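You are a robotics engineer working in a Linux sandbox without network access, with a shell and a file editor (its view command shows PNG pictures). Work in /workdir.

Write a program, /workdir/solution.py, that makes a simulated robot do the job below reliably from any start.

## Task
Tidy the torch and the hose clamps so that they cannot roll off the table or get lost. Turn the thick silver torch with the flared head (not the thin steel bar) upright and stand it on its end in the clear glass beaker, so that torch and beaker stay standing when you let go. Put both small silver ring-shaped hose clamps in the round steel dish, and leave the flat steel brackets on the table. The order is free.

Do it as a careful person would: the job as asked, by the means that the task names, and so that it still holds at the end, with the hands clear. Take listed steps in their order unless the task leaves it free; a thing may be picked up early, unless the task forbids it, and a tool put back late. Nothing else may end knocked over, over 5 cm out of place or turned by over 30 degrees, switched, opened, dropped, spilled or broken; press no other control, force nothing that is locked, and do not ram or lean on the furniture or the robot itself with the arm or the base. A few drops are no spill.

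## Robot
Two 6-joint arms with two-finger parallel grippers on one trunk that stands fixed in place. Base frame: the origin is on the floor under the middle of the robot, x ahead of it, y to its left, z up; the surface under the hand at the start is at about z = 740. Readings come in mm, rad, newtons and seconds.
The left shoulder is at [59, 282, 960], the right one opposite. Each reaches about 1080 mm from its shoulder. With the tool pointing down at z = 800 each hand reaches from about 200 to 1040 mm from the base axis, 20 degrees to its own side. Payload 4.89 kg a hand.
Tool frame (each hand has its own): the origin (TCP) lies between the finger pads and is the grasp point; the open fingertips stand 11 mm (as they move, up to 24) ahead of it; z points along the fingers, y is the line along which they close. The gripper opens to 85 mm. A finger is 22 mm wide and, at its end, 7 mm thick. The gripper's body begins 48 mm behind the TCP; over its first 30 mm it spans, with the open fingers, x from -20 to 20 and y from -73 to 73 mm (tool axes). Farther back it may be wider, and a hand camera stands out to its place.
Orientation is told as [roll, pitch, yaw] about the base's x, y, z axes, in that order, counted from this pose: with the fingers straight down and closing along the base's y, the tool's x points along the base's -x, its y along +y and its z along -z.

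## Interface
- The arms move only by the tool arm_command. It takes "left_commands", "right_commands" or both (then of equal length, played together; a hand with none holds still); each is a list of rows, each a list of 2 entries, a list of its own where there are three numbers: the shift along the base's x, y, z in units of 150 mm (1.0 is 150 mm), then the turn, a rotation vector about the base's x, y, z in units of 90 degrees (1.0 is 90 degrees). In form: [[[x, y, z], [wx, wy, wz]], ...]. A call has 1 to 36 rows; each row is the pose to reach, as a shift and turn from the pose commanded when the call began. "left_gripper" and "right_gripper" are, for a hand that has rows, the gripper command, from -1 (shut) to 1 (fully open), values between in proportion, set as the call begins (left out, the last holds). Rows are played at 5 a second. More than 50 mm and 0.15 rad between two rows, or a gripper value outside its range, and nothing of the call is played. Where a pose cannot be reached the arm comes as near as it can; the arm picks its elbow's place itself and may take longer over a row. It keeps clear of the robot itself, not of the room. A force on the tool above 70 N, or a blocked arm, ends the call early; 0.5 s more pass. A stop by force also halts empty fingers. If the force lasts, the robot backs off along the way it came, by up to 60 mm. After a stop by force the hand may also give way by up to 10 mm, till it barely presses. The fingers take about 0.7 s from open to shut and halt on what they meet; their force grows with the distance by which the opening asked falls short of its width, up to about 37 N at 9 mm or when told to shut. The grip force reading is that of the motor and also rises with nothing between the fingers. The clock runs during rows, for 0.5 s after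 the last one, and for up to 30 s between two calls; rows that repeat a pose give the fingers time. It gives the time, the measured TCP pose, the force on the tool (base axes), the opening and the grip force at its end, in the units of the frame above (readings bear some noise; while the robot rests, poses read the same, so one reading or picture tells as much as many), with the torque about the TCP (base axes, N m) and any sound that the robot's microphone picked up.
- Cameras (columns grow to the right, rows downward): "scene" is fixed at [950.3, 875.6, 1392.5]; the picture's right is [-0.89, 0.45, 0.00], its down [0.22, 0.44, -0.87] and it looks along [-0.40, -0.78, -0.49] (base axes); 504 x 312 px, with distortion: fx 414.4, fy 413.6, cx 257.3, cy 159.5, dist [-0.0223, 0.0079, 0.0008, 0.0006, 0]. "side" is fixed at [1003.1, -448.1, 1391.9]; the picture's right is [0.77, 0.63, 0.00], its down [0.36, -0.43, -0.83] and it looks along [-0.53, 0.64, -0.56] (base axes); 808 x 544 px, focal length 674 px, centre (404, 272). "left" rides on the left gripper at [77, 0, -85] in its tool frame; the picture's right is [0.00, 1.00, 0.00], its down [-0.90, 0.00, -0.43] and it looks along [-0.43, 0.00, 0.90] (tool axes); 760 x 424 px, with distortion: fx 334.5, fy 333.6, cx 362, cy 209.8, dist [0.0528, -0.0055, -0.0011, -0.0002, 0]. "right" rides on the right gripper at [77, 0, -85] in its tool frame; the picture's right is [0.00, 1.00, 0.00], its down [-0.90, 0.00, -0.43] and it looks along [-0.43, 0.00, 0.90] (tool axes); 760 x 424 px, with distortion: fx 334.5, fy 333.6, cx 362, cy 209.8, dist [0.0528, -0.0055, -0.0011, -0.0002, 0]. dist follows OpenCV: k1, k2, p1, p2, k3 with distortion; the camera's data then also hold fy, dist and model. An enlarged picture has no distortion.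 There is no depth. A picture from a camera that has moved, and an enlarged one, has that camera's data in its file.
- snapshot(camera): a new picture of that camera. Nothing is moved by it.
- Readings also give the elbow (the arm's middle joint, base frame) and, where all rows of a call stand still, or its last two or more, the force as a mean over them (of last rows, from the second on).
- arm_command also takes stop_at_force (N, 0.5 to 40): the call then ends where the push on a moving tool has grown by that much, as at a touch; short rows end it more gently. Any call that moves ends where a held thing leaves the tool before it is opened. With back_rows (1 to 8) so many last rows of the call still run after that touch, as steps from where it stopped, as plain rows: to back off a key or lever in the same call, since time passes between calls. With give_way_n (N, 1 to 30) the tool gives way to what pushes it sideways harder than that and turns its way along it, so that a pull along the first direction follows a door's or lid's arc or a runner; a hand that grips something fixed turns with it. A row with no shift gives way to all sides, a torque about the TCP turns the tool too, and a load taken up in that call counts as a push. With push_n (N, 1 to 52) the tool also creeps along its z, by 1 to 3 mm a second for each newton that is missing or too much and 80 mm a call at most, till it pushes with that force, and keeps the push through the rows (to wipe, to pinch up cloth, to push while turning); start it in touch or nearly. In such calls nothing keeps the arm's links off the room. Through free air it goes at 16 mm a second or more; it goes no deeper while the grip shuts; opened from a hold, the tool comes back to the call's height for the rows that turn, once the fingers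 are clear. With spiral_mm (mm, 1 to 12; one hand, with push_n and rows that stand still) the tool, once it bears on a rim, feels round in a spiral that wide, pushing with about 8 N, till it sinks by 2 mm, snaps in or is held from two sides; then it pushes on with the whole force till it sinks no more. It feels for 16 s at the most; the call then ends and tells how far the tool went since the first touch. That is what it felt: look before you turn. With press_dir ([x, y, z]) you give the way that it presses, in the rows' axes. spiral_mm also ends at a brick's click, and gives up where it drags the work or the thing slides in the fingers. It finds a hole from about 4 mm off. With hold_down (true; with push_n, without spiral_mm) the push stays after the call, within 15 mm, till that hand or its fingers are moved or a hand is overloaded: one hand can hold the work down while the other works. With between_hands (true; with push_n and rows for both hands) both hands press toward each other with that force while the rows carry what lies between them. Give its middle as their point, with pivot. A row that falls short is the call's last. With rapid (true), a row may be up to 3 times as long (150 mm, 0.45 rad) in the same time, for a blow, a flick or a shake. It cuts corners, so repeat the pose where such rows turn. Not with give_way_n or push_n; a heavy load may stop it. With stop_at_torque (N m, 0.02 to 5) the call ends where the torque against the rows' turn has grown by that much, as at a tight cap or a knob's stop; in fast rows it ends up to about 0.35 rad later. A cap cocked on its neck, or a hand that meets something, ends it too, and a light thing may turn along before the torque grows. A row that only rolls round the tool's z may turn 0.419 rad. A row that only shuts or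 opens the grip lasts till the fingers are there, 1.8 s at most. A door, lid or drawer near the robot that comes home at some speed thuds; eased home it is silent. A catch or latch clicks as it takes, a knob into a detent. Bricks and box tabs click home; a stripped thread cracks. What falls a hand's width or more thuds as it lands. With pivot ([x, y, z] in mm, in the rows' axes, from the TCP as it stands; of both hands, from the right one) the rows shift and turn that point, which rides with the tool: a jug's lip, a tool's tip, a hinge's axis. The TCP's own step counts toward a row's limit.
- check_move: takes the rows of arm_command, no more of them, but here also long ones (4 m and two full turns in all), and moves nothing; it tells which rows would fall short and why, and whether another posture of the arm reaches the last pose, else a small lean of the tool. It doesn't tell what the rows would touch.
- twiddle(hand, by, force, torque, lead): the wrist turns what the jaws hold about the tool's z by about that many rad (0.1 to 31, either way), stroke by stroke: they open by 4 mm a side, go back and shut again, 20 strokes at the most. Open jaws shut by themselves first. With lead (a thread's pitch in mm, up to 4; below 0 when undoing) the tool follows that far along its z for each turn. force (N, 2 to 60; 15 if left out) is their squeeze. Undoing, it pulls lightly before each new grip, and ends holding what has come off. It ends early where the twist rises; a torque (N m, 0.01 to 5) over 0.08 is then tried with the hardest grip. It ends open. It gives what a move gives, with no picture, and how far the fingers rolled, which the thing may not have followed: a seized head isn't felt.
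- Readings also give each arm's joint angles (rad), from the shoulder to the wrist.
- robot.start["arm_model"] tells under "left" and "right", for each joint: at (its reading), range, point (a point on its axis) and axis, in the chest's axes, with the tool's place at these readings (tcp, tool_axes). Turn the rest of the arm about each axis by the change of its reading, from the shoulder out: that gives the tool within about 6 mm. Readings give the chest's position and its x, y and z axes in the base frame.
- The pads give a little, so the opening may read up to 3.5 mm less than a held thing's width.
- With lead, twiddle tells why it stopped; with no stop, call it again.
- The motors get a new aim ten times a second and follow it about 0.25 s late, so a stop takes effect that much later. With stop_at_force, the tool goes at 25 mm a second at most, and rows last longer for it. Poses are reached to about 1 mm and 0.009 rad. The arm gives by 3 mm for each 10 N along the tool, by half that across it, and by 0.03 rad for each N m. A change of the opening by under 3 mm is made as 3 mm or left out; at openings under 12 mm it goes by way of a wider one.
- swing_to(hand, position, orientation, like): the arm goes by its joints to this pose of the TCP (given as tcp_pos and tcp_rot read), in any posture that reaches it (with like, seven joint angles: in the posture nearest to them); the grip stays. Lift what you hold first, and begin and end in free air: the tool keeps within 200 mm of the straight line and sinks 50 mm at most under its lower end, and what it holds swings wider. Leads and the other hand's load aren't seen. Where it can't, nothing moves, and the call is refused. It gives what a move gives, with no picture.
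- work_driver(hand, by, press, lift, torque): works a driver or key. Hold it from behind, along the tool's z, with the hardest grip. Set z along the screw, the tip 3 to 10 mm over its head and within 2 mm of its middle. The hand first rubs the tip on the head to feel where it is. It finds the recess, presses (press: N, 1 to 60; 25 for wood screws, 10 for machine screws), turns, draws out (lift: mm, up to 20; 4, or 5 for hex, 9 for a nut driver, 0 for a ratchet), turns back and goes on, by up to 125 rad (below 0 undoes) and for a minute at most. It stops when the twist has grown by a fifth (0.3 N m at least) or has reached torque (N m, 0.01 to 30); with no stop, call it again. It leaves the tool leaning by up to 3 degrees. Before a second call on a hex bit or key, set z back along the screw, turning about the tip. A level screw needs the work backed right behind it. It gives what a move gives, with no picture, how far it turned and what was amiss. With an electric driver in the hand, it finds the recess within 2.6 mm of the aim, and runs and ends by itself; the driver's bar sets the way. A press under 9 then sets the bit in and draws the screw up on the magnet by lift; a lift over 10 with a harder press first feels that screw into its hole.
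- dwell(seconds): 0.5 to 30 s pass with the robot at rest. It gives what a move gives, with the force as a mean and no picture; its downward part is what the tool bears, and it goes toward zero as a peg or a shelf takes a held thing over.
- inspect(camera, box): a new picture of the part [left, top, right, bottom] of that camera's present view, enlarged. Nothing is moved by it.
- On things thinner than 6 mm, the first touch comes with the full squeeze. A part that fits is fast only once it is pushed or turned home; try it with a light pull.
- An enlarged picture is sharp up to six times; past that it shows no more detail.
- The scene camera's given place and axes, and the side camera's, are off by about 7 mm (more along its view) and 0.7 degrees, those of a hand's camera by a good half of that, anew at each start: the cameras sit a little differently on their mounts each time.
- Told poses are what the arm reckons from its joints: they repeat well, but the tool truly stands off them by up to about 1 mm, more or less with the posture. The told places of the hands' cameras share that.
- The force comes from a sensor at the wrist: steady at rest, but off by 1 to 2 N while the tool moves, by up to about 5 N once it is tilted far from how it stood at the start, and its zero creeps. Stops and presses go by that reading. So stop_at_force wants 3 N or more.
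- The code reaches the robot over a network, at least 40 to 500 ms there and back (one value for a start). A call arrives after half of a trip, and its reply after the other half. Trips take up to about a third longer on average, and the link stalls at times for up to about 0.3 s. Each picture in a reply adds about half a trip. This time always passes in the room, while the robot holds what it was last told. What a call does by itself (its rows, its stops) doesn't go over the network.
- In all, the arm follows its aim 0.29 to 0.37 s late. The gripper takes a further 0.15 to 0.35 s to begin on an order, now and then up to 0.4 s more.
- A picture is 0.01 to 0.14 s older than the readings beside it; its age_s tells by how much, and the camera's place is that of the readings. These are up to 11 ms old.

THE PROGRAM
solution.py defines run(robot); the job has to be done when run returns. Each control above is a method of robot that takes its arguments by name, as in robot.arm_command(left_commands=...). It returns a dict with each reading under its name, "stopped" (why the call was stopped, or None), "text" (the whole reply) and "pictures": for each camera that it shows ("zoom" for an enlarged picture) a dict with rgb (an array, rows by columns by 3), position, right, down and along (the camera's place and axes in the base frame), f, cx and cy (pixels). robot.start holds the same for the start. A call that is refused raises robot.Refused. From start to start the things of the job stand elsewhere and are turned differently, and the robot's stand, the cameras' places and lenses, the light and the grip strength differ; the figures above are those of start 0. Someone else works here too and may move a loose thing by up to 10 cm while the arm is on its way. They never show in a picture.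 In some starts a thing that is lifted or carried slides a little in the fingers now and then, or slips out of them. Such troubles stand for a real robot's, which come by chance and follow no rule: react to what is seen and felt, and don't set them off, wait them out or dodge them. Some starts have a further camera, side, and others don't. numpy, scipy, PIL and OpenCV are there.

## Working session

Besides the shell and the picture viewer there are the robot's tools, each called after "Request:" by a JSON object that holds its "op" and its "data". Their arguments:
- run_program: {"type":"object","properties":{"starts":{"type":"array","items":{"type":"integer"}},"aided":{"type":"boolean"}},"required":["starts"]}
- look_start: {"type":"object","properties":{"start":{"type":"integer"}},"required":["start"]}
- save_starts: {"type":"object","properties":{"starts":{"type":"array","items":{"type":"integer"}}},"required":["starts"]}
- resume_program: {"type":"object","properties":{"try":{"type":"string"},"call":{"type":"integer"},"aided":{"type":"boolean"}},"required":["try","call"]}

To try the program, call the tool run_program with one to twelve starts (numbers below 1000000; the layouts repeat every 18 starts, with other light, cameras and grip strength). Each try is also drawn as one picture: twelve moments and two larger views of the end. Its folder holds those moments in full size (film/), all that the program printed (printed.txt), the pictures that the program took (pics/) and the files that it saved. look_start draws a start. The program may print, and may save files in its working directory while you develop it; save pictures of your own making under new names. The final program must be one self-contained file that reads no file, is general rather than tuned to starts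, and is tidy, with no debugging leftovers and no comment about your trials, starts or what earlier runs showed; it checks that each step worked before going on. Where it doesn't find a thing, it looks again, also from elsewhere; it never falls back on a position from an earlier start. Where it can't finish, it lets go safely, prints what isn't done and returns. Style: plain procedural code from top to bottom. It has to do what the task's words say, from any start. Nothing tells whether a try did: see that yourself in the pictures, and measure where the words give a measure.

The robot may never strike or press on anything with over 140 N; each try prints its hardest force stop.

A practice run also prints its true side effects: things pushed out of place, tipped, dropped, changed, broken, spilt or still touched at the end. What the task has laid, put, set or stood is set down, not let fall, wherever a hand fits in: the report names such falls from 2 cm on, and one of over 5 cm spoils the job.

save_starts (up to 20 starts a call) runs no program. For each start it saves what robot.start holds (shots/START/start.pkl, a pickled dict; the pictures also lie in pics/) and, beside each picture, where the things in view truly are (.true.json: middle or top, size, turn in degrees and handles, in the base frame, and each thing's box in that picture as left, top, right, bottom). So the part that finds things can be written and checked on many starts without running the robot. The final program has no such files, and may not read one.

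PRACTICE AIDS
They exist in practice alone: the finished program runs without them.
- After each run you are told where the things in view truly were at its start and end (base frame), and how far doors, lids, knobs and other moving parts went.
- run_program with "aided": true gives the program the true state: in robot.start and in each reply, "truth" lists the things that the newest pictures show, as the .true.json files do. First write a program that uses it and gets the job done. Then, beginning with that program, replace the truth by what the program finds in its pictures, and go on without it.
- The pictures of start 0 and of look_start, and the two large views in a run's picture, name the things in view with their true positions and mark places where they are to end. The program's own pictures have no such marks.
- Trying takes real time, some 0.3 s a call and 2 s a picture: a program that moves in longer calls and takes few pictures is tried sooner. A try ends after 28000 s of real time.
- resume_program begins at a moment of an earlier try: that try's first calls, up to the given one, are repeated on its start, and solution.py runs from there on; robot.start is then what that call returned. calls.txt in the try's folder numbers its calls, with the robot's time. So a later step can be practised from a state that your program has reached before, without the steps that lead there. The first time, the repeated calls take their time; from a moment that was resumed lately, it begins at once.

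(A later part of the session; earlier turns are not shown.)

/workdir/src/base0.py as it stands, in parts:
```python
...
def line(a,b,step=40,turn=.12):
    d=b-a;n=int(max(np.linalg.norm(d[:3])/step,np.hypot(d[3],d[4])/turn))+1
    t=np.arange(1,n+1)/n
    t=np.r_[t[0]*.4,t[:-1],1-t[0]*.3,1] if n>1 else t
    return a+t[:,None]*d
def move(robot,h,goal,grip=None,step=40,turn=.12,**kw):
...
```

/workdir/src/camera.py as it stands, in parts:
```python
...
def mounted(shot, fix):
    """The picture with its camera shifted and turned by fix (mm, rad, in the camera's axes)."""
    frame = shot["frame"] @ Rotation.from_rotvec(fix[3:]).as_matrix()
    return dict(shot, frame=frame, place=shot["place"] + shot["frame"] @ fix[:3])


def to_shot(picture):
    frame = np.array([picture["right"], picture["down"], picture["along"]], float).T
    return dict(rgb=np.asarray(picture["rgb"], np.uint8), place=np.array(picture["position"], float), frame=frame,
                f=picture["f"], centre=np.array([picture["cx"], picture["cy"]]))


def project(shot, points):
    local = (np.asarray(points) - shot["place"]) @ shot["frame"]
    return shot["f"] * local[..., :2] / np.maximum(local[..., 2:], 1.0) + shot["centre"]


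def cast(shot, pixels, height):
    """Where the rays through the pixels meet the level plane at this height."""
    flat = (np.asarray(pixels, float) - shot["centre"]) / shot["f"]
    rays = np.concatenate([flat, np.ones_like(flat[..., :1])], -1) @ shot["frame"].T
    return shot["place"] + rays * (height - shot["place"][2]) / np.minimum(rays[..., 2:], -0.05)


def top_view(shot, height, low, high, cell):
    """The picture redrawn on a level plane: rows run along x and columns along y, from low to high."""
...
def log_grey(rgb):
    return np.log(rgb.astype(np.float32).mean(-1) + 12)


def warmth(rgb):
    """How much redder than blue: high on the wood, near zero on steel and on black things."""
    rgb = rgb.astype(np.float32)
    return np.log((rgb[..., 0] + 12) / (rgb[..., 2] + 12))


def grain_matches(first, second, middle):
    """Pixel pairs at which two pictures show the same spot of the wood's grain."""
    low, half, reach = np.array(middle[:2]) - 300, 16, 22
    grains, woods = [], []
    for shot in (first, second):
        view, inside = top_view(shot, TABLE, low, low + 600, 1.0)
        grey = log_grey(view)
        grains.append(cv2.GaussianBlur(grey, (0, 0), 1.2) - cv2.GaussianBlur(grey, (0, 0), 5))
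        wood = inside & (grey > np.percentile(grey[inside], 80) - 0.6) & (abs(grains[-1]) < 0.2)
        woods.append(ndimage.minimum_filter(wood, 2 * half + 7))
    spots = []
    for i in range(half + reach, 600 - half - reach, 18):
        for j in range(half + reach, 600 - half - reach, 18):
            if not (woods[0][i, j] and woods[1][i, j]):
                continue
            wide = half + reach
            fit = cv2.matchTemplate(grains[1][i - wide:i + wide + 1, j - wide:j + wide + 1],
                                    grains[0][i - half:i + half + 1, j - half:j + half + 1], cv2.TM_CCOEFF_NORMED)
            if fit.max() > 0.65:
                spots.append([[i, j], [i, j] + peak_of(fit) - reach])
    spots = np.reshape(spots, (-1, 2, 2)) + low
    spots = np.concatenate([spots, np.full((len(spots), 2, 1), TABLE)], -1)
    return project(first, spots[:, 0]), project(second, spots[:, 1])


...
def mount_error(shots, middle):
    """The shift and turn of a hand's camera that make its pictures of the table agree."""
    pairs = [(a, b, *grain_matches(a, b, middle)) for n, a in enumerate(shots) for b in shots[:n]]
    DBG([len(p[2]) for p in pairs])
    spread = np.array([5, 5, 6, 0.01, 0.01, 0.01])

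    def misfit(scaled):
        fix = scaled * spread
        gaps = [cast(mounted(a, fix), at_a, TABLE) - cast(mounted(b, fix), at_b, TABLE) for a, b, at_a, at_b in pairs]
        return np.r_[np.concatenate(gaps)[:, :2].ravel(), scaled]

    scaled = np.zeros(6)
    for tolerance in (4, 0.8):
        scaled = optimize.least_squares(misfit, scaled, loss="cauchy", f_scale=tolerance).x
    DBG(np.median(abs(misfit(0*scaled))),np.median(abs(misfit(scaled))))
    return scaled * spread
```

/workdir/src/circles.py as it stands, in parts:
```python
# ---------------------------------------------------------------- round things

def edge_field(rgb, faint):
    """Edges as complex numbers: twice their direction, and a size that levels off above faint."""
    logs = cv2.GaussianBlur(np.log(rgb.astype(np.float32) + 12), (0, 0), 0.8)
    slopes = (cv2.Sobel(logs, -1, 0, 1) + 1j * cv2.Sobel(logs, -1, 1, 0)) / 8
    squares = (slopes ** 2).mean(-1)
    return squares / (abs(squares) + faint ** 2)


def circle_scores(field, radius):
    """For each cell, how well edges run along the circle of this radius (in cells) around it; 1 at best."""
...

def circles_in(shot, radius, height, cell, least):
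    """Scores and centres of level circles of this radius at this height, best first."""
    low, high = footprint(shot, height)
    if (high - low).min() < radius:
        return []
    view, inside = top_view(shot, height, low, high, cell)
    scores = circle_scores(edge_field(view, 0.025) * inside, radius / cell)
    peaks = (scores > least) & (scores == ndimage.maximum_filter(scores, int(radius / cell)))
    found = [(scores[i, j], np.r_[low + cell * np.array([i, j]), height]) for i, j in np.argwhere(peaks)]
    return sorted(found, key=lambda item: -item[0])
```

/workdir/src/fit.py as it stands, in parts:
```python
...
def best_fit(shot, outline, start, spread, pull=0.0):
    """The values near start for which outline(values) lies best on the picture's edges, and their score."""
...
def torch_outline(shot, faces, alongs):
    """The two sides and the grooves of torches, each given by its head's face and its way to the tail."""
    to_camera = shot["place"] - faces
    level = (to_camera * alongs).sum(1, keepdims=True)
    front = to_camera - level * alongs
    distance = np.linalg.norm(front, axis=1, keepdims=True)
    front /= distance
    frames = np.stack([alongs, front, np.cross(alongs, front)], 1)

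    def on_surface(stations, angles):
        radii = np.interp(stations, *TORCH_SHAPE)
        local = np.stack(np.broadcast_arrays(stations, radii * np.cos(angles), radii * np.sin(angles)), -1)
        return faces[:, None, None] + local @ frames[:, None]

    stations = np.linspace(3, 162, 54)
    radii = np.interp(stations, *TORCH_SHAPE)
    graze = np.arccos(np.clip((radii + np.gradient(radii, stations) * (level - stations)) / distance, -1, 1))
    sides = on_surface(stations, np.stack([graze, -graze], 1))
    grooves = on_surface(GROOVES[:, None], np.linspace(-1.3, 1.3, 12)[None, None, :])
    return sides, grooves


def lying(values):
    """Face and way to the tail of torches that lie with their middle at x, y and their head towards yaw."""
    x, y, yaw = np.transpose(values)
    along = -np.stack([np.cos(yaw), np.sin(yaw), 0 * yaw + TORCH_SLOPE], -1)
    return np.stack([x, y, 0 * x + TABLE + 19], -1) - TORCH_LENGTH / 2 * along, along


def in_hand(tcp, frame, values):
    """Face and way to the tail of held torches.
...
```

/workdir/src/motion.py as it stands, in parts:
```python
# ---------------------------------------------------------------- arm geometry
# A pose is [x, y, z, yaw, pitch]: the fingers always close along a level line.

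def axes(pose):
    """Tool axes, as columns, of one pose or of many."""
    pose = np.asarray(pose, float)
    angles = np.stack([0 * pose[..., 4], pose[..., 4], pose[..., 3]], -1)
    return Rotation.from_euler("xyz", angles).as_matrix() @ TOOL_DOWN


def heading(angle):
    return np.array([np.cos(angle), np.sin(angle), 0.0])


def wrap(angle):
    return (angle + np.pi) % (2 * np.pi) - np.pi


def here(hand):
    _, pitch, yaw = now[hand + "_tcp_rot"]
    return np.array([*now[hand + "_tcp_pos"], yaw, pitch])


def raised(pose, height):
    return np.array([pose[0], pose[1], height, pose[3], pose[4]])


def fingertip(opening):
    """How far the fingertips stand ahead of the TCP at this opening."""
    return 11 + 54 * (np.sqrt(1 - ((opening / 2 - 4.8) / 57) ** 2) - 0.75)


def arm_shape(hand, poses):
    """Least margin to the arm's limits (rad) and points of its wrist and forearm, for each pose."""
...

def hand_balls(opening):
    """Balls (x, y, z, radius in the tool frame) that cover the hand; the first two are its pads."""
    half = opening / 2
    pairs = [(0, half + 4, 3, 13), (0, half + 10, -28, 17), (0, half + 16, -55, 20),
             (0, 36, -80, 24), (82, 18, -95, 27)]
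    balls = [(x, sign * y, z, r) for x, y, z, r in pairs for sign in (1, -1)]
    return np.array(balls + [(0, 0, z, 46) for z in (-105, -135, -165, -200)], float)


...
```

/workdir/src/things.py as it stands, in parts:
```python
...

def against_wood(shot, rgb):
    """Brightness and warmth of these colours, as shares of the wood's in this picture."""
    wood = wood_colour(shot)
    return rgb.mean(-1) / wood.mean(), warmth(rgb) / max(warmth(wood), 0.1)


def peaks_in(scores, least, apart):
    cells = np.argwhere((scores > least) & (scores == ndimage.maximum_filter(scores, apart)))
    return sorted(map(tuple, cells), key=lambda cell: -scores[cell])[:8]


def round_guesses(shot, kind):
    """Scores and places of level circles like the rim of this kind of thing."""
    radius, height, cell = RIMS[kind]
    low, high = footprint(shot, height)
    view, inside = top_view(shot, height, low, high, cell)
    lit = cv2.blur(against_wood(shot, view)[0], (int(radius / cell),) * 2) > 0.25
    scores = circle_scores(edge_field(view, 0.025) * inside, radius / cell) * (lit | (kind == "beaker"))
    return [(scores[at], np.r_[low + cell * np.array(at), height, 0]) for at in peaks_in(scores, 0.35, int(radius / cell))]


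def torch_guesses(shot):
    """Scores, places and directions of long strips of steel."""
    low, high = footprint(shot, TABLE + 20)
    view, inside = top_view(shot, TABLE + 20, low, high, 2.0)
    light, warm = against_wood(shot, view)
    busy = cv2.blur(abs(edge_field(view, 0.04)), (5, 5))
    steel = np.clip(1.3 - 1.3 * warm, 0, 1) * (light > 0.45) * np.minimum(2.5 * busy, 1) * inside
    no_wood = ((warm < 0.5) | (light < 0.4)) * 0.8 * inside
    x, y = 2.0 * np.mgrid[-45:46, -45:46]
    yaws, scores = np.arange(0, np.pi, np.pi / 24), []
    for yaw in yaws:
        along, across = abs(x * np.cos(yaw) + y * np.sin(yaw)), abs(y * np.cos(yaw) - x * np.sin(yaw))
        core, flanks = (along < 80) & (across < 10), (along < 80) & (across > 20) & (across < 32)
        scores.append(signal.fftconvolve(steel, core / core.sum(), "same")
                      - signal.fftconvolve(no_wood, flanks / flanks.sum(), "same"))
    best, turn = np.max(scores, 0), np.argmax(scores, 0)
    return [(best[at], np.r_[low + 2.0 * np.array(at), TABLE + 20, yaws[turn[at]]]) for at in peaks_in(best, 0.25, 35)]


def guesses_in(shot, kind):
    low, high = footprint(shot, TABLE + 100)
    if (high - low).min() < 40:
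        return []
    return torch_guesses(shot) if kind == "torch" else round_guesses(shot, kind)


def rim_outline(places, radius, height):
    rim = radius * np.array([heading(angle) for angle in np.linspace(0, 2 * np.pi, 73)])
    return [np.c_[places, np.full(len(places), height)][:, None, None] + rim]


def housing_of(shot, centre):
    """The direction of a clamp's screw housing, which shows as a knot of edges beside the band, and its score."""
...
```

```bash
cd /workdir; cat > src/head.py <<'E'
"""Put both hose clamps in the steel dish and stand the torch on its head in the glass beaker.

Lengths are in mm and angles in rad, in the base frame. A pose is [x, y, z, yaw, pitch], so the
fingers always close along a level line. A thing is [x, y, z, direction].
"""
import itertools

import cv2
import numpy as np
from scipy import ndimage, optimize, signal
from scipy.spatial.transform import Rotation

UP = np.array([0.0, 0.0, 1.0])
TOOL_DOWN = np.diag([-1.0, 1.0, -1.0])
SIDE = {"left": 1, "right": -1}
OTHER = {"left": "right", "right": "left"}
PARK = {hand: np.array([430.0, 470 * side, 1090, 0, 0]) for hand, side in SIDE.items()}
TABLE = 740.0
AREA = np.array([[230.0, -900.0], [1080.0, 900.0]])
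CLEAR = 7.0

# Radius and height of each kind of rim, and the cell size with which it is searched for.
RIMS = {"clamp": (19.5, TABLE + 14, 0.7), "clamp in dish": (19.5, TABLE + 26, 0.6),
        "dish": (74.0, TABLE + 42, 1.6), "beaker": (34.3, TABLE + 95, 1.2)}
DISH_FLOOR = TABLE + 14
BEAKER_FLOOR = TABLE + 2

# Along the torch from its head's face: its radii, its crosswise edges and the place to hold it.
TORCH_LENGTH = 167.0
TORCH_SHAPE = np.array([[0, 42.6, 58.6, 167], [21.7, 21.7, 14.9, 14.9]])
TORCH_LINES = np.array([2.8, 17.8, 20.8, 25.0, 26.6, 30.9, 32.5, 43.0, 66.8, 84.5])
TORCH_HOLD = 125.5
TORCH_SLOPE = 0.055

now = {}                            # the latest readings
cameras = {}                        # each hand's camera, in its tool's axes
loads = {"left": [], "right": []}   # balls that cover what each hand holds
obstacles = {}                      # what the hands must not touch: (distance in plan, top)
clutter = {}                        # low things that they keep away from where they can
places = {}                         # where each kind of thing was seen last
hints = {}                          # where each kind of thing might be, best first
E
cat > src/dbg.py <<'E'

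import json as _json, time as _time
_F = open('dbg.txt', 'w')
_N = [0]
def _r(x):
    if isinstance(x, (np.ndarray, np.floating, float)): return np.round(x, 2).tolist()
    if isinstance(x, (list, tuple)): return [_r(y) for y in x]
    return x
def DBG(*a):
    print(now.get('t'), *[_r(x) for x in a], file=_F, flush=True)
def DBG_move(h, goal):
    r = now
    ex = [l[:150] for l in r['text'].split('\n') if not l.startswith(('t:', 'left_', 'right_', 'chest', 'left joints', 'right joints', 'stopped'))]
    DBG('  mv', h, goal, r[h + '_tcp_pos'], 'F', r[h + '_wrist_force'], 'o', r[h + '_opening'], (r['stopped'] or '')[:90], ex or '')
def DBG_pic(h, reply, target):
    _N[0] += 1
    tr = [(t['name'][-6:], t['centre'], t['yaw'], t['tilt']) for t in reply.get('truth', []) if t['name'] in ('torch', 'hose clamp', 'parts dish', 'measuring beaker')]
    DBG('  pic', _N[0], h, None if target is None else np.round(target), tr or '')
E
python - <<'E'
s=open('src/motion.py').read()
s=s.replace('''# A pose is [x, y, z, yaw, pitch]: the fingers always close along a level line.
''','')
s=s[:s.index('def hand_balls')].replace('''def raised(pose''','''def tool(hand):
    """The measured place and axes of a hand's tool."""
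    return np.array(now[hand + "_tcp_pos"]), Rotation.from_euler("xyz", now[hand + "_tcp_rot"]).as_matrix() @ TOOL_DOWN


def raised(pose''').replace('''def fingertip(opening):
    """How far the fingertips stand ahead of the TCP at this opening."""
    return 11 + 54 * (np.sqrt(1 - ((opening / 2 - 4.8) / 57) ** 2) - 0.75)
''','''def shifted(pose, shift):
    return pose + np.r_[shift, 0, 0]


def fingertip(opening):
    """How far the fingertips stand ahead of the TCP at this opening."""
    return 11 + 54 * (np.sqrt(1 - ((opening / 2 - 4.8) / 57) ** 2) - 0.75)


def finger_depth(opening, pitch):
    """How far the lowest corner of the fingers lies under the TCP."""
    return fingertip(opening) * np.cos(pitch) + 11 * abs(np.sin(pitch))
''')
s+='''def margin_of(hand, *poses):
    return arm_shape(hand, np.array(poses))[0].min()


def hand_balls(opening):
    """Balls (x, y, z, radius in the tool frame) that cover the hand; the first two are its pads."""
    half = opening / 2
    pairs = [(0, half + 4, 3, 13), (0, half + 10, -28, 17), (0, half + 16, -55, 20),
             (0, 36, -80, 24), (82, 18, -95, 27)]
    balls = [(x, sign * y, z, r) for x, y, z, r in pairs for sign in (1, -1)]
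    return np.array(balls + [(0, 0, z, 46) for z in (-105, -135, -165, -200)], float)


def clearance(hand, poses, opening, load=(), among=obstacles):
    """Least distance of the arm, the hand and the balls of its load from these obstacles."""
    poses = np.atleast_2d(poses)
    balls = np.array([*hand_balls(opening), *load])
    centres = poses[:, None, :3] + np.einsum("nij,kj->nki", axes(poses), balls[:, :3])
    centres = np.concatenate([centres, arm_shape(hand, poses)[1]], 1)
    radii = np.r_[balls[:, 3], 62, 62, 62, 50]
    gaps = centres[..., 2] - TABLE - radii
    gaps[:, :4] = gaps[:, len(balls) - len(load):len(balls)] = np.inf
    for distance, top in among.values():
        flat = np.maximum(distance(centres[..., :2]), 0)
        gaps = np.minimum(gaps, np.hypot(flat, np.maximum(centres[..., 2] - top, 0)) - radii)
    return gaps.min()


def round_obstacle(centre, radius, top):
    middle = np.array(centre[:2])
    return lambda xy: np.linalg.norm(xy - middle, axis=-1) - radius, top


def path_through(poses, step=35, turn=0.12):
    """Straight pieces through the poses, in steps that start and end gently; without the first pose."""
    pieces = []
    for a, b in zip(poses, poses[1:]):
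        change = b - a
        count = int(max(np.linalg.norm(change[:3]) / step, np.hypot(*change[3:]) / turn)) + 1
        shares = np.arange(1, count + 1) / count
        if count > 1:
            shares = np.r_[0.4 / count, shares[:-1], 1 - 0.3 / count, 1]
        pieces.append(a + shares[:, None] * change)
    return np.concatenate(pieces)


def is_free(hand, poses, opening, load=()):
    """Whether the way through the poses is in reach and clear, or at least no worse than its start."""
    path = path_through(poses, 20)
    if margin_of(hand, *path) < min(0, margin_of(hand, poses[0]) - 0.03):
        return False
    return clearance(hand, path, opening, load) > min(CLEAR, clearance(hand, poses[0], opening, load) - 2)


def route(hand, start, goal, opening, load=()):
    """Poses of a free way from start to goal, or None."""
    if margin_of(hand, goal) < 0 or clearance(hand, goal, opening, load) < CLEAR:
        return None
    short = wrap(goal[3] - start[3])
    top = max(start[2], goal[2])
    for turn in (short, short - np.copysign(2 * np.pi, short)):
        end = np.r_[goal[:3], start[3] + turn, goal[4]]
        middle = (start + end) / 2
        hub = np.r_[0.6 * middle[:2] + 0.4 * PARK[hand][:2], max(top, 1020), middle[3], 0]
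        ways = [[start, end]] if min(start[2], goal[2]) > 930 else []
        ways += [[start, raised(start, height), raised(end, height), end] for height in (top, top + 90)]
        ways += [[start, raised(start, max(start[2], height)), hub, raised(end, max(end[2], height)), end]
                 for height in (930, 860)]
        for way in ways:
            way = [start] + [a for a, b in zip(way[1:], way[2:]) if min(abs(a - b).max(), abs(a - start).max()) > 0] + [end]
            if is_free(hand, way, opening, load):
                return way
    return None


# ---------------------------------------------------------------- moving

def rows_for(hand, path):
    """The path as rows of a command, led in gently from where the tool really stands."""
    start, frame = tool(hand)
    turns = Rotation.from_matrix(axes(path) @ frame.T).as_rotvec()
    rows = np.stack([(path[:, :3] - start) / 150, turns / (np.pi / 2)], 1)
    count = int(np.linalg.norm(turns[0]) / 0.13) + 1
    return [(rows[0] * share / count).tolist() for share in range(1, count)] + rows.tolist()


def robot_allows(robot, hand, poses):
    """The robot's own verdict on a way, which also covers its body and its other arm."""
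    path = path_through(poses, 120, 0.4)
    path = path[np.unique(np.linspace(0, len(path) - 1, 30).round().astype(int))]
    try:
        reply = robot.check_move(**{hand + "_commands": rows_for(hand, path)})
    except robot.Refused:
        DBG("check refused")
        return False
    DBG("check", reply["text"][:200])
    return "fall short" not in reply["text"]


def follow(robot, hand, poses, step=35, turn=0.12, opening=None, touch=None):
    """Play the way through the poses; True if the hand got to its end."""
    path = path_through(poses, step, turn)
    for part in np.array_split(path, (len(path) + 23) // 24):
        order = {hand + "_commands": rows_for(hand, np.r_[part, part[-1:]])}
        if opening is not None:
            order[hand + "_gripper"] = opening / 42.5 - 1
        if touch:
            order["stop_at_force"] = touch
        try:
            now.update(robot.arm_command(**order))
        except robot.Refused:
            DBG("REFUSED", __import__("sys").exc_info()[1])
            return False
        DBG_move(hand, part[-1])
        miss = here(hand) - part[-1]
        if now["stopped"] or np.linalg.norm(miss[:3]) > 4 or abs(wrap(miss[3:])).max() > 0.03:
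            return False
    return True


def straight(robot, hand, goal, step=20, touch=None):
    start = here(hand)
    end = np.r_[goal[:3], start[3] + wrap(goal[3] - start[3]), goal[4]]
    return follow(robot, hand, [start, end], step, 0.08, touch=touch)


def go(robot, hand, goal, opening=None):
    """Move to the goal by a free way, slowly if something is held; a held thing is never let go."""
    load = loads[hand]
    opening = None if load else opening
    way = route(hand, here(hand), goal, max(opening or 0, now[hand + "_opening"]), load)
    DBG("go", hand, goal, "NO ROUTE" if way is None else len(way))
    if way is None:
        return False
    step, turn = (25, 0.1) if load else (40, 0.125)
    return follow(robot, hand, way, step, turn, opening)


def park(robot, hand):
    if np.linalg.norm(here(hand)[:3] - PARK[hand][:3]) > 10 and not go(robot, hand, PARK[hand], 85):
        straight(robot, hand, raised(here(hand), max(here(hand)[2], 980)))
        go(robot, hand, PARK[hand], 85)


def set_grip(robot, hand, opening):
    """Open or shut the fingers with the hand at rest, and give the opening reached."""
    still = [[[0, 0, 0], [0, 0, 0]]] * 7
    now.update(robot.arm_command(**{hand + "_commands": still, hand + "_gripper": opening / 42.5 - 1}))
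    DBG_move(hand, here(hand))
    return now[hand + "_opening"]


def holding(hand):
    """Whether the fingers still have their load."""
    if now[hand + "_opening"] < 22 or "left the tool" in (now["stopped"] or ""):
        loads[hand] = []
    return bool(loads[hand])


def let_go(robot, hand, opening):
    set_grip(robot, hand, opening)
    loads[hand] = []


def rise(robot, hand, height):
    return straight(robot, hand, raised(here(hand), max(height, here(hand)[2])), 15)


def feel_down(robot, hand, expected, leeway):
    """Lower the hand till it touches, slowly round the expected height; gives the height or None."""
    pose = here(hand)
    if pose[2] > expected + 25 and not straight(robot, hand, raised(pose, expected + 15), 5, 5):
        return here(hand)[2]
    return None if straight(robot, hand, raised(pose, expected - leeway), 2.5, 4) else here(hand)[2]


def put_back(robot, hand, grip, opening):
    """Set the load down again where it was taken, and draw the hand up."""
    if holding(hand) and go(robot, hand, raised(grip, grip[2] + 70)):
        feel_down(robot, hand, grip[2], 8)
        let_go(robot, hand, opening)
    if not holding(hand):
        let_go(robot, hand, opening)
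        rise(robot, hand, 900)

'''
open('src/motion.py','w').write(s)

s=open('src/camera.py').read()
s=s.replace('''def project(shot''','''def learn_camera(hand, picture):
    shot, (tcp, frame) = to_shot(picture), tool(hand)
    cameras[hand] = dict(shot, place=(shot["place"] - tcp) @ frame, frame=frame.T @ shot["frame"], fix=np.zeros(6))


def view_pose(hand, target, yaw, pitch, distance):
    """The pose from which the hand's camera looks at the target from this distance."""
    camera = cameras[hand]
    ahead = camera["place"] + distance * camera["frame"][:, 2]
    return np.r_[np.asarray(target[:3]) - axes([0, 0, 0, yaw, pitch]) @ ahead, yaw, pitch]


def take_picture(robot, hand, target=None, half=None):
    """A picture from the hand's camera: all of it, or what lies within half of the target."""
    camera, (tcp, frame) = cameras[hand], tool(hand)
    whole = np.array(camera["rgb"].shape[1::-1])
    corner, size = np.zeros(2), whole
    if target is not None:
        point = (target[:3] - tcp) @ frame
        depth = max((point - camera["place"]) @ camera["frame"][:, 2], 1)
        size = whole * np.clip(2 * half * camera["f"] / depth / whole[1], 1 / 6, 1)
        corner = np.clip(project(camera, point) - size / 2, 0, whole - size)
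    reply = robot.inspect(camera=hand, box=[int(round(edge)) for edge in (*corner, *(corner + size))])
    DBG_pic(hand, reply, target)
    return mounted(to_shot(reply["pictures"]["zoom"]), camera["fix"])


def project(shot''',1)
s=s.replace('''    DBG([len(p[2]) for p in pairs])
''','''    DBG("matches", [len(p[2]) for p in pairs])
''').replace("    DBG(np.median(abs(misfit(0*scaled))),np.median(abs(misfit(scaled))))","    DBG('mount', scaled * spread * [1, 1, 1, 57, 57, 57], np.median(abs(misfit(scaled))))")
s=s.replace('''def grain_matches''','''def against_wood(shot, rgb):
    """Brightness and warmth of these colours, as shares of the wood's in this picture."""
    pixels = shot["rgb"][::3, ::3].reshape(-1, 3)
    grey, warm = log_grey(pixels), warmth(pixels)
    bright = grey > np.percentile(grey, 85) - 0.5
    wood = np.median(pixels[bright & (warm >= np.median(warm[bright]))], axis=0)
    return rgb.mean(-1) / max(wood.mean(), 1), warmth(rgb) / max(warmth(wood), 0.1)


def grain_matches''',1)
open('src/camera.py','w').write(s)

s=open('src/circles.py').read()
s=s[:s.index('def circles_in')].replace('round things','guessing where things are')
t=open('src/things.py').read()
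g=t[t.index('def peaks_in'):t.index('def rim_outline')]
g=g.replace('''    lit = cv2.blur(against_wood(shot, view)[0], (int(radius / cell),) * 2) > 0.25
    scores = circle_scores(edge_field(view, 0.025) * inside, radius / cell) * (lit | (kind == "beaker"))
    return [(scores[at], np.r_[low + cell * np.array(at), height, 0]) for at in peaks_in(scores, 0.35, int(radius / cell))]
''','''    scores = circle_scores(edge_field(view, 0.025) * inside, radius / cell)
    if kind == "clamp":
        scores *= cv2.blur(against_wood(shot, view)[0], (int(radius / cell),) * 2) > 0.25
    peaks = peaks_in(scores, 0.35, int(radius / cell))
    return [(scores[at], np.r_[low + cell * np.array(at), height, 0]) for at in peaks]
''').replace('''    return [(best[at], np.r_[low + 2.0 * np.array(at), TABLE + 20, yaws[turn[at]]]) for at in peaks_in(best, 0.25, 35)]
''','''    peaks = peaks_in(best, 0.4, 45)
    return [(best[at], np.r_[low + 2.0 * np.array(at), TABLE + 20, yaws[turn[at]]]) for at in peaks]
''')
open('src/circles.py','w').write(s+g)
f=open('src/fit.py').read().replace('GROOVES','TORCH_LINES').replace('grooves = ','lines = ').replace('sides, grooves','sides, lines').replace('the grooves','the crosswise lines')
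f+='\n\n'+t[t.index('def rim_outline'):]
f=f.replace('def rim_outline(places, radius, height)','def rim_outline(centres, radius, height)').replace('np.c_[places, np.full(len(places), height)]','np.c_[centres, np.full(len(centres), height)]')
f+='''

def measure_clamp(shot, guess):
    centre, score = best_fit(shot, lambda xy: rim_outline(xy, RIMS["clamp"][0], guess[2]), guess[:2], [8, 8])
    centre = np.r_[centre, guess[2]]
    direction, housing = housing_of(shot, centre)
    around = top_view(shot, centre[2], centre[:2] - 21, centre[:2] + 21, 1.0)[0]
    light = np.median(against_wood(shot, around)[0])
    DBG("clamp", centre, direction, "rim", score, "housing", housing, "light", light)
    shiny = light > 0.3 or guess[2] > DISH_FLOOR + 6
    return np.r_[centre, direction] if score > 0.5 and housing > 0.35 and shiny else None


def measure_dish(shot, guess):
    radius, height, _ = RIMS["dish"]

    def outline(xy):
        return rim_outline(xy, radius, height) + rim_outline(xy, 70, height) + rim_outline(xy, 62.5, DISH_FLOOR + 1)

    centre, score = best_fit(shot, outline, guess[:2], [16, 16])
    DBG("dish", centre, score)
    return np.r_[centre, height, 0] if score > 0.35 else None


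def measure_beaker(shot, guess, least=0.55):
    radius, height, _ = RIMS["beaker"]
    centre, score = best_fit(shot, lambda xy: rim_outline(xy, radius, height), guess[:2], [10, 10])
    DBG("beaker", centre, score)
    return np.r_[centre, height, 0] if score > least else None


def measure_torch(shot, guess):
    """The lying torch near the guess, with its head either way round."""
    along = heading(guess[3])
    steps = np.array([along, np.cross(UP, along), UP])
    fits = []
    for yaw in (guess[3], guess[3] + np.pi):
        start = np.r_[guess[:2], yaw]
        change, score = best_fit(shot, lambda tries: torch_outline(shot, *lying(start + tries @ steps)),
                                 [0, 0, 0], [34, 8, 0.16])
        fits.append((score, *(start + change @ steps)))
    score, x, y, yaw = max(fits)
    DBG("torch", fits)
    return np.array([x, y, guess[2], wrap(yaw)]) if score > max(0.3, min(fits)[0] + 0.08) else None


# How much of the picture is enlarged to measure each kind of thing, and how it is measured.
MEASURES = {"clamp": (42, measure_clamp), "clamp in dish": (42, measure_clamp), "dish": (100, measure_dish),
            "beaker": (60, measure_beaker), "torch": (125, measure_torch)}

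'''
open('src/fit.py','w').write(f)
E
rm src/things.py
cat > src/search.py <<'E'

# ---------------------------------------------------------------- looking for things

def map_table(shots):
    """Note the table's outline and the dark things on it: where no picture shows anything bright."""
    cell, lit, wood = 4.0, False, False
    for shot in shots:
        view, inside = top_view(shot, TABLE + 30, *AREA, cell)
        lit = lit | (inside & (against_wood(shot, view)[0] > 0.42))
        view, inside = top_view(shot, TABLE, *AREA, cell)
        light, warm = against_wood(shot, view)
        wood = wood | ndimage.binary_opening(inside & (light > 0.6) & (warm > 0.6), np.ones((5, 5)))
    top = np.zeros(wood.shape, np.uint8)
    cv2.fillConvexPoly(top, cv2.convexHull(cv2.findNonZero(wood.astype(np.uint8))), 1)
    dark = ndimage.binary_opening(~lit & ndimage.binary_erosion(top, iterations=6), np.ones((4, 4)))
    DBG_map = cv2.imwrite("map.png", (top * 100 + dark * 155).astype(np.uint8))

    def distance_to(cells):
        away = cell * ndimage.distance_transform_edt(~cells)
        return lambda xy: ndimage.map_coordinates(away, np.moveaxis(xy - AREA[0], -1, 0) / cell, order=1, mode="nearest")

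    clutter["dark things"] = (distance_to(dark), TABLE + 58)
    places["from edge"] = distance_to(top == 0)


def survey(robot):
    """Look the table over with both hands: set the cameras right, map it and collect hints."""
    shots = []
    for hand, side in SIDE.items():
        park(robot, OTHER[hand])
        middle, near = np.array([540, 330 * side, TABLE]), []
        for yaw, pitch, distance in ((0, 0.25, 500), (1.4, 0, 380), (0, -0.15, 330), (-1.4, 0, 380)):
            go(robot, hand, view_pose(hand, middle, yaw * side, pitch, distance), 85)
            near.append(take_picture(robot, hand))
        cameras[hand]["fix"] = mount_error(near, middle)
        shots += [mounted(shot, cameras[hand]["fix"]) for shot in near]
        for y, yaw in ((430, 0.3), (170, -0.3)):
            go(robot, hand, view_pose(hand, [900, y * side, TABLE], yaw * side, -0.1, 380))
            shots.append(take_picture(robot, hand))
    map_table(shots)
    for kind in ("clamp", "dish", "beaker", "torch"):
        guesses = [guess for shot in shots for guess in guesses_in(shot, kind)]
        votes = [sum(score ** 4 for score, other in guesses if np.linalg.norm(other[:2] - guess[:2]) < 12)
                 for _, guess in guesses]
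        hints[kind] = []
        for _, guess in (guesses[n] for n in np.argsort(votes)[::-1]):
            if all(np.linalg.norm(guess[:2] - hint[:2]) > 50 for hint in hints[kind]):
                hints[kind].append(guess)
        hints[kind] = hints[kind][:4]
        DBG("hints", kind, hints[kind], sorted(votes)[::-1][:8])
    for kind in ("dish", "beaker"):
        if hints[kind]:
            note(kind, hints[kind][0])


def note(kind, thing):
    places[kind] = thing
    if kind in ("dish", "beaker"):
        radius, height, _ = RIMS[kind]
        obstacles[kind] = round_obstacle(thing, radius + 4, height + 1)


def confirm(robot, hand, kind, guess):
    """Measure a thing from where the hand is; None if it is not at the guess."""
    half, measure = MEASURES[kind]
    thing = measure(take_picture(robot, hand, guess, half), guess)
    if thing is not None:
        note(kind, thing)
    return thing


def glance(robot, hand, kind, spot, half=150):
    """The things of this kind that show round a spot from where the hand is, one by one."""
    guesses = guesses_in(take_picture(robot, hand, spot, half), kind)
    DBG("glance", kind, guesses)
    if kind.startswith("clamp") and "dish" in places:
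        guesses = [(score, guess) for score, guess in guesses
                   if (np.linalg.norm(guess[:2] - places["dish"][:2]) < 60) == (kind == "clamp in dish")]
    for _, guess in guesses[:5 if kind.startswith("clamp") else 2]:
        thing = confirm(robot, hand, kind, guess)
        if thing is not None:
            yield thing


def look_at(robot, spot, yaw=0.0, distance=330):
    """Bring a camera over the spot; gives the hand that carries it, or None."""
    busy = [hand for hand in SIDE if loads[hand]]
    for hand in busy or sorted(SIDE, key=lambda hand: np.linalg.norm(here(hand)[:2] - spot[:2]) - SIDE[hand] * spot[1]):
        for pitch, turn in itertools.product((0.15, -0.1, -0.35), (0, -0.6, 0.6)):
            pose = view_pose(hand, spot, yaw + turn, pitch, distance)
            pose[2] = max(pose[2], 985 if busy else 0)
            if margin_of(hand, pose) > 0.05:
                park(robot, OTHER[hand])
                if go(robot, hand, pose, 85):
                    return hand
                if busy and not holding(hand):
                    return None
    return None


def find(robot, kind):
    """Search where the thing was seen last, then at the hints, then all over; gives it or None."""
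    views = []
    if kind in places:
        views += [(places[kind][:2] + shift, yaw) for shift, yaw in (((0, 0), 0), ((60, 70), 1.1), ((-60, -70), -1.1))]
    views += [(hint[:2], 0) for hint in hints[kind]]
    views += [((x, y * side), 0.3 * side) for side in SIDE.values() for y in (170, 570) for x in (420, 640, 860)]
    was_busy = any(loads.values())
    for place, yaw in views:
        spot = np.r_[place, RIMS[kind][1] if kind in RIMS else TABLE + 20]
        hand = look_at(robot, spot, yaw)
        if was_busy and not any(holding(hand) for hand in SIDE):
            return None
        for thing in glance(robot, hand, kind, spot, 190 if kind in ("dish", "torch") else 150) if hand else ():
            return thing
    return None


def hands_for(*things):
    """Both hands, the one on the side of these things first."""
    return sorted(SIDE, key=lambda hand: -SIDE[hand] * sum(thing[1] for thing in things))

E
cat > src/job.py <<'E'

# ---------------------------------------------------------------- the hose clamps

def clamps_in_dish(robot, expected):
    """The clamps that lie in the dish, looked for from more sides if too few show; None without a dish."""
    dish = find(robot, "dish")
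    if dish is None:
        return None
    best = []
    for yaw in (0, 1.2, -1.2):
        hand = look_at(robot, dish, yaw, 250)
        seen = []
        for clamp in glance(robot, hand, "clamp in dish", dish, 90) if hand else ():
            if all(np.linalg.norm(clamp[:2] - other[:2]) > 8 for other in seen):
                seen.append(clamp)
        best = max(best, seen, key=len)
        if len(best) >= expected:
            break
    return best


def clamp_grips(hand, clamp):
    """Poses that take the clamp by its band from outside, with their costs, cheapest first."""
    options = []
    turns = [(0, 0), (0.25, 1), (-0.25, 1), (0.48, 2), (-0.48, 2), (np.pi / 2, 9)]
    pitches = np.radians([0, -8, 8, -15, 15, -22, 22, -30, 30, -38, 38])
    for (turn, turn_cost), flip, pitch in itertools.product(turns, (0, np.pi), pitches):
        yaw = wrap(clamp[3] + turn + flip)
        middle = clamp[:3] + (4 * heading(clamp[3]) if turn > 1 else 0)
        pad = axes([0, 0, 0, yaw, pitch])[:, 2] * (fingertip(41) + 4)
        grip = np.r_[middle[:2] - pad[:2] + 9 * np.sign(pitch) * -abs(np.sin(pitch)) * heading(yaw)[:2],
                     TABLE + 6.5 + finger_depth(41, pitch), yaw, pitch]
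        margin = margin_of(hand, grip, raised(grip, 860))
        if margin > 0.04 and clearance(hand, grip, 66) > CLEAR:
            room = min(clearance(hand, grip, 66, among=clutter), 6)
            options.append((turn_cost + 14 * abs(pitch) - 0.8 * room - 6 * min(margin, 0.3) + 0.3 * abs(yaw), grip))
    return sorted(options, key=lambda option: option[0])


def take_clamp(robot, clamp):
    """Grip and lift the clamp; gives the hand, its pose at the grip and the clamp as it lay, or None."""
    for hand in hands_for(clamp, places["dish"]):
        park(robot, OTHER[hand])
        for cost, grip in clamp_grips(hand, clamp)[:8]:
            way = route(hand, here(hand), raised(grip, grip[2] + 60), 85)
            DBG("clamp grip", hand, cost, grip, way is not None, clearance(hand, grip, 66, among=clutter))
            if way and robot_allows(robot, hand, way + [raised(way[-1], grip[2])]):
                break
        else:
            continue
        if not follow(robot, hand, way, 40, 0.125, 66):
            return None
        seen = confirm(robot, hand, "clamp", clamp)
        if seen is None or abs(wrap(seen[3] - clamp[3])) > 0.45:
            return None
        grip[:2] += seen[:2] - clamp[:2]
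        if straight(robot, hand, raised(grip, grip[2] + 45)) and straight(robot, hand, grip, 5, 5) \
                and 35 < set_grip(robot, hand, 0) < 54:
            loads[hand] = [(0, 0, 20, 30)]
            if rise(robot, hand, 860) and holding(hand):
                return hand, grip, seen
        put_back(robot, hand, grip, 66)
        return None
    return None


def spot_in_dish(hand, grip, clamp, dish, others):
    """The pose in which the held clamp lies on the dish's floor, beside the others, or None."""
    offset = clamp[:2] + 4 * heading(clamp[3])[:2] - grip[:2]
    options = []
    for yaw, sign in itertools.product(np.radians(np.arange(-180, 180, 15)), (1, -1)):
        middle = dish[:2] + 28 * sign * heading(yaw)[:2]
        turned = Rotation.from_euler("z", yaw - grip[3]).apply([*offset, 0])
        pose = np.r_[middle - turned[:2], grip[2] + DISH_FLOOR - TABLE - 4, yaw, grip[4]]
        room = min([np.linalg.norm(middle - other[:2] - 4 * heading(other[3])[:2]) for other in others] + [55])
        margin = margin_of(hand, pose, raised(pose, 880))
        options.append((abs(wrap(yaw - here(hand)[3])) - room - 5 * min(margin, 0.3), pose))
    others_only = {name: obstacle for name, obstacle in obstacles.items() if name != "dish"}
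    for _, pose in sorted(options, key=lambda option: option[0]):
        if margin_of(hand, pose) > 0 and clearance(hand, pose, 56, among=others_only) > CLEAR \
                and route(hand, here(hand), raised(pose, 880), 56, loads[hand]):
            return pose
    return None


def lay_in_dish(robot, hand, grip, clamp, others):
    """Set the held clamp down in the dish and let go; True if that was done."""
    before = dish = places["dish"]
    for _ in range(4):
        moved = [other + np.r_[dish[:2] - before[:2], 0, 0] for other in others]
        spot = spot_in_dish(hand, grip, clamp, dish, moved)
        DBG("spot", spot)
        if spot is None or not (go(robot, hand, raised(spot, 880)) or holding(hand)):
            return False
        for height in (880, spot[2] + 42):
            arrived = straight(robot, hand, raised(spot, height), 10, 6) if height < 880 else not now["stopped"]
            seen = confirm(robot, hand, "dish", dish) if arrived and holding(hand) else None
            if seen is None or np.linalg.norm(here(hand)[:2] - spot[:2]) > 5:
                break
            spot[:2] += seen[:2] - dish[:2]
            dish = seen
        else:
            straight(robot, hand, raised(spot, here(hand)[2]))
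            touched = feel_down(robot, hand, spot[2] + 2, 9)
            DBG("touched", touched, spot[2])
            if touched is not None and touched < spot[2] + 17 and holding(hand):
                let_go(robot, hand, now[hand + "_opening"] + 11)
                rise(robot, hand, 880)
                return True
        if not (holding(hand) and rise(robot, hand, 880)):
            return False
        dish = next(glance(robot, hand, "dish", dish, 300), None)
        dish = find(robot, "dish") if dish is None else dish
        if dish is None or not holding(hand):
            return False
    return False


def tidy_clamps(robot):
    """Bring clamps to the dish till two are seen in it; gives how many are there."""
    expected, inside = 0, None
    for _ in range(10):
        inside = clamps_in_dish(robot, expected) if inside is None else inside
        DBG("IN DISH", inside)
        if inside is None or len(inside) >= 2:
            break
        clamp = find(robot, "clamp")
        if clamp is None:
            break
        taken = take_clamp(robot, clamp)
        if taken is None:
            continue
        hand, grip, clamp = taken
        done = lay_in_dish(robot, hand, grip, clamp, inside)
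        if not done:
            if not holding(hand):
                places["clamp"] = np.r_[here(hand)[:2], clamp[2:]]
            put_back(robot, hand, grip, 66)
        expected, inside = len(inside) + done, None
    return len((clamps_in_dish(robot, expected) if inside is None else inside) or ())


# ---------------------------------------------------------------- the torch

def torch_grip(torch, station, pitch):
    """The pose that holds the lying torch this far from its head's face, leaning towards its tail."""
    place = torch[:2] - (station - TORCH_LENGTH / 2) * heading(torch[3])[:2]
    return np.r_[place, TABLE + 2 + finger_depth(30, pitch), wrap(torch[3] + np.pi), pitch]


def hold_at(grip, station):
    """How a torch taken at this grip sits in the hand: lean, ahead, aside and drop (see in_hand)."""
    axis = TABLE + 19 - TORCH_SLOPE * (station - TORCH_LENGTH / 2)
    return np.array([grip[4] - np.pi / 2 - TORCH_SLOPE, grip[2] - axis, 0, station])


def torch_balls(hold):
    face, along = in_hand(np.zeros(3), np.eye(3), hold[None])
    return [(*(face[0] + station * along[0]), radius)
            for station, radius in ((14, 26), (40, 23), (65, 18), (90, 18), (152, 18))]


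def slant_grips(hand, torch, room):
    """Grips in reach from which the hand can turn the torch upright, this far clear of the clutter."""
    grips = [torch_grip(torch, TORCH_HOLD, pitch) for pitch in np.radians([45, 41, 51])]
    return [grip for grip in grips if margin_of(hand, grip, raised(grip, 900)) > 0.05
            and clearance(hand, path_through([raised(grip, 900), grip], 20), 52) > CLEAR + 2
            and clearance(hand, grip, 52, among=clutter) > room]


def over_beaker(hold, beaker, yaw, height):
    """The pose that has the held torch upright over the beaker, with its face at this height."""
    lean, ahead, aside, drop = hold
    place = beaker[:2] - ahead * heading(yaw)[:2] - aside * heading(yaw + np.pi / 2)[:2]
    return np.r_[place, height + drop, yaw, lean]


def way_to_beaker(hand, start, hold, beaker):
    """Ways from start to a pose that sees the beaker's rim and from which the torch can go in, best first."""
    options = []
    for yaw, side in itertools.product(np.radians(np.arange(0, 360, 15)), (1, -1)):
        top = over_beaker(hold, beaker, yaw, beaker[2] + 20)
        low = over_beaker(hold, beaker, yaw, BEAKER_FLOOR)
        look = shifted(top, -85 * heading(yaw) + 80 * side * heading(yaw + np.pi / 2))
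        poses = [look, top, low, shifted(low, 45 * UP - 75 * heading(yaw))]
        margin = margin_of(hand, *path_through(poses))
        if margin < 0.05 or clearance(hand, path_through(poses[:2]), 30) < CLEAR:
            continue
        way = route(hand, start, look, 30, torch_balls(hold))
        if way:
            behind = min(places["from edge"]((beaker[:2] + 150 * heading(yaw)[:2])[None])[0], 40) / 40
            length = sum(np.linalg.norm(b[:3] - a[:3]) for a, b in zip(way, way[1:]))
            cost = 0.15 * abs(way[-1][3] - start[3]) + length / 2000 - min(margin, 0.5) - 0.15 * behind
            options.append((cost, way, [np.r_[pose[:3], way[-1][3], pose[4]] for pose in poses[1:]]))
    return [option[1:] for option in sorted(options, key=lambda option: option[0])]


def grip_torch(robot, hand, torch, station, pitch):
    """Look again from close by, grip the torch and lift it; gives the grip or None."""
    grip = torch_grip(torch, station, pitch)
    if not go(robot, hand, raised(grip, grip[2] + 80), 52):
        return None
    seen = confirm(robot, hand, "torch", torch)
    if seen is None or np.linalg.norm(seen[:2] - torch[:2]) > 8 or abs(wrap(seen[3] - torch[3])) > 0.08:
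        return None
    grip = torch_grip(seen, station, pitch)
    if straight(robot, hand, raised(grip, grip[2] + 60)) and straight(robot, hand, grip, 5, 5) \
            and 25 < set_grip(robot, hand, 0) < 35:
        loads[hand] = torch_balls(hold_at(grip, station))
        if rise(robot, hand, 880) and holding(hand):
            return grip
    put_back(robot, hand, grip, 52)
    return None


def shift_torch(robot, torch, beaker):
    """Lay the torch down on bare wood nearby, where a hand can take it slantwise; False if there is no such place."""
    viewer = look_at(robot, torch, 0, 400)
    if viewer is None:
        return False
    shot, low, cell = take_picture(robot, viewer), torch[:2] - 260, 2.0
    view, inside = top_view(shot, TABLE, low, low + 520, cell)
    light, warm = against_wood(shot, view)
    bare = ndimage.median_filter((inside & (light > 0.45) & (warm > 0.45)).astype(np.uint8), 3)
    ends = cast(shot, project(shot, torch[:3] + np.outer([-75, 75], heading(torch[3]))), TABLE)
    cv2.line(bare, *((ends[:, 1::-1] - low[::-1]) / cell).astype(int).tolist(), 1, 34)
    free = cell * ndimage.distance_transform_edt(np.pad(bare, 1))[1:-1, 1:-1]
    DBG_map = cv2.imwrite("bare.png", np.minimum(free * 4, 255).astype(np.uint8))
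    steps = np.arange(-150, 151, 30)
    moves = itertools.product(steps, steps, np.radians(np.arange(-180, 180, 15)))
    for x, y, turn in sorted(moves, key=lambda move: np.hypot(*move[:2]) + 50 * abs(move[2])):
        target = torch + [x, y, 0, turn]
        spine = target[:2] + np.outer(np.linspace(-84, 84, 8), heading(target[3])[:2])
        if free[tuple(((spine - low) / cell).astype(int).T)].min() < 40 or places["from edge"](spine).min() < 50 \
                or min(distance(spine).min() for distance, _ in obstacles.values()) < 60:
            continue
        taker = hands_for(target, beaker)[0]
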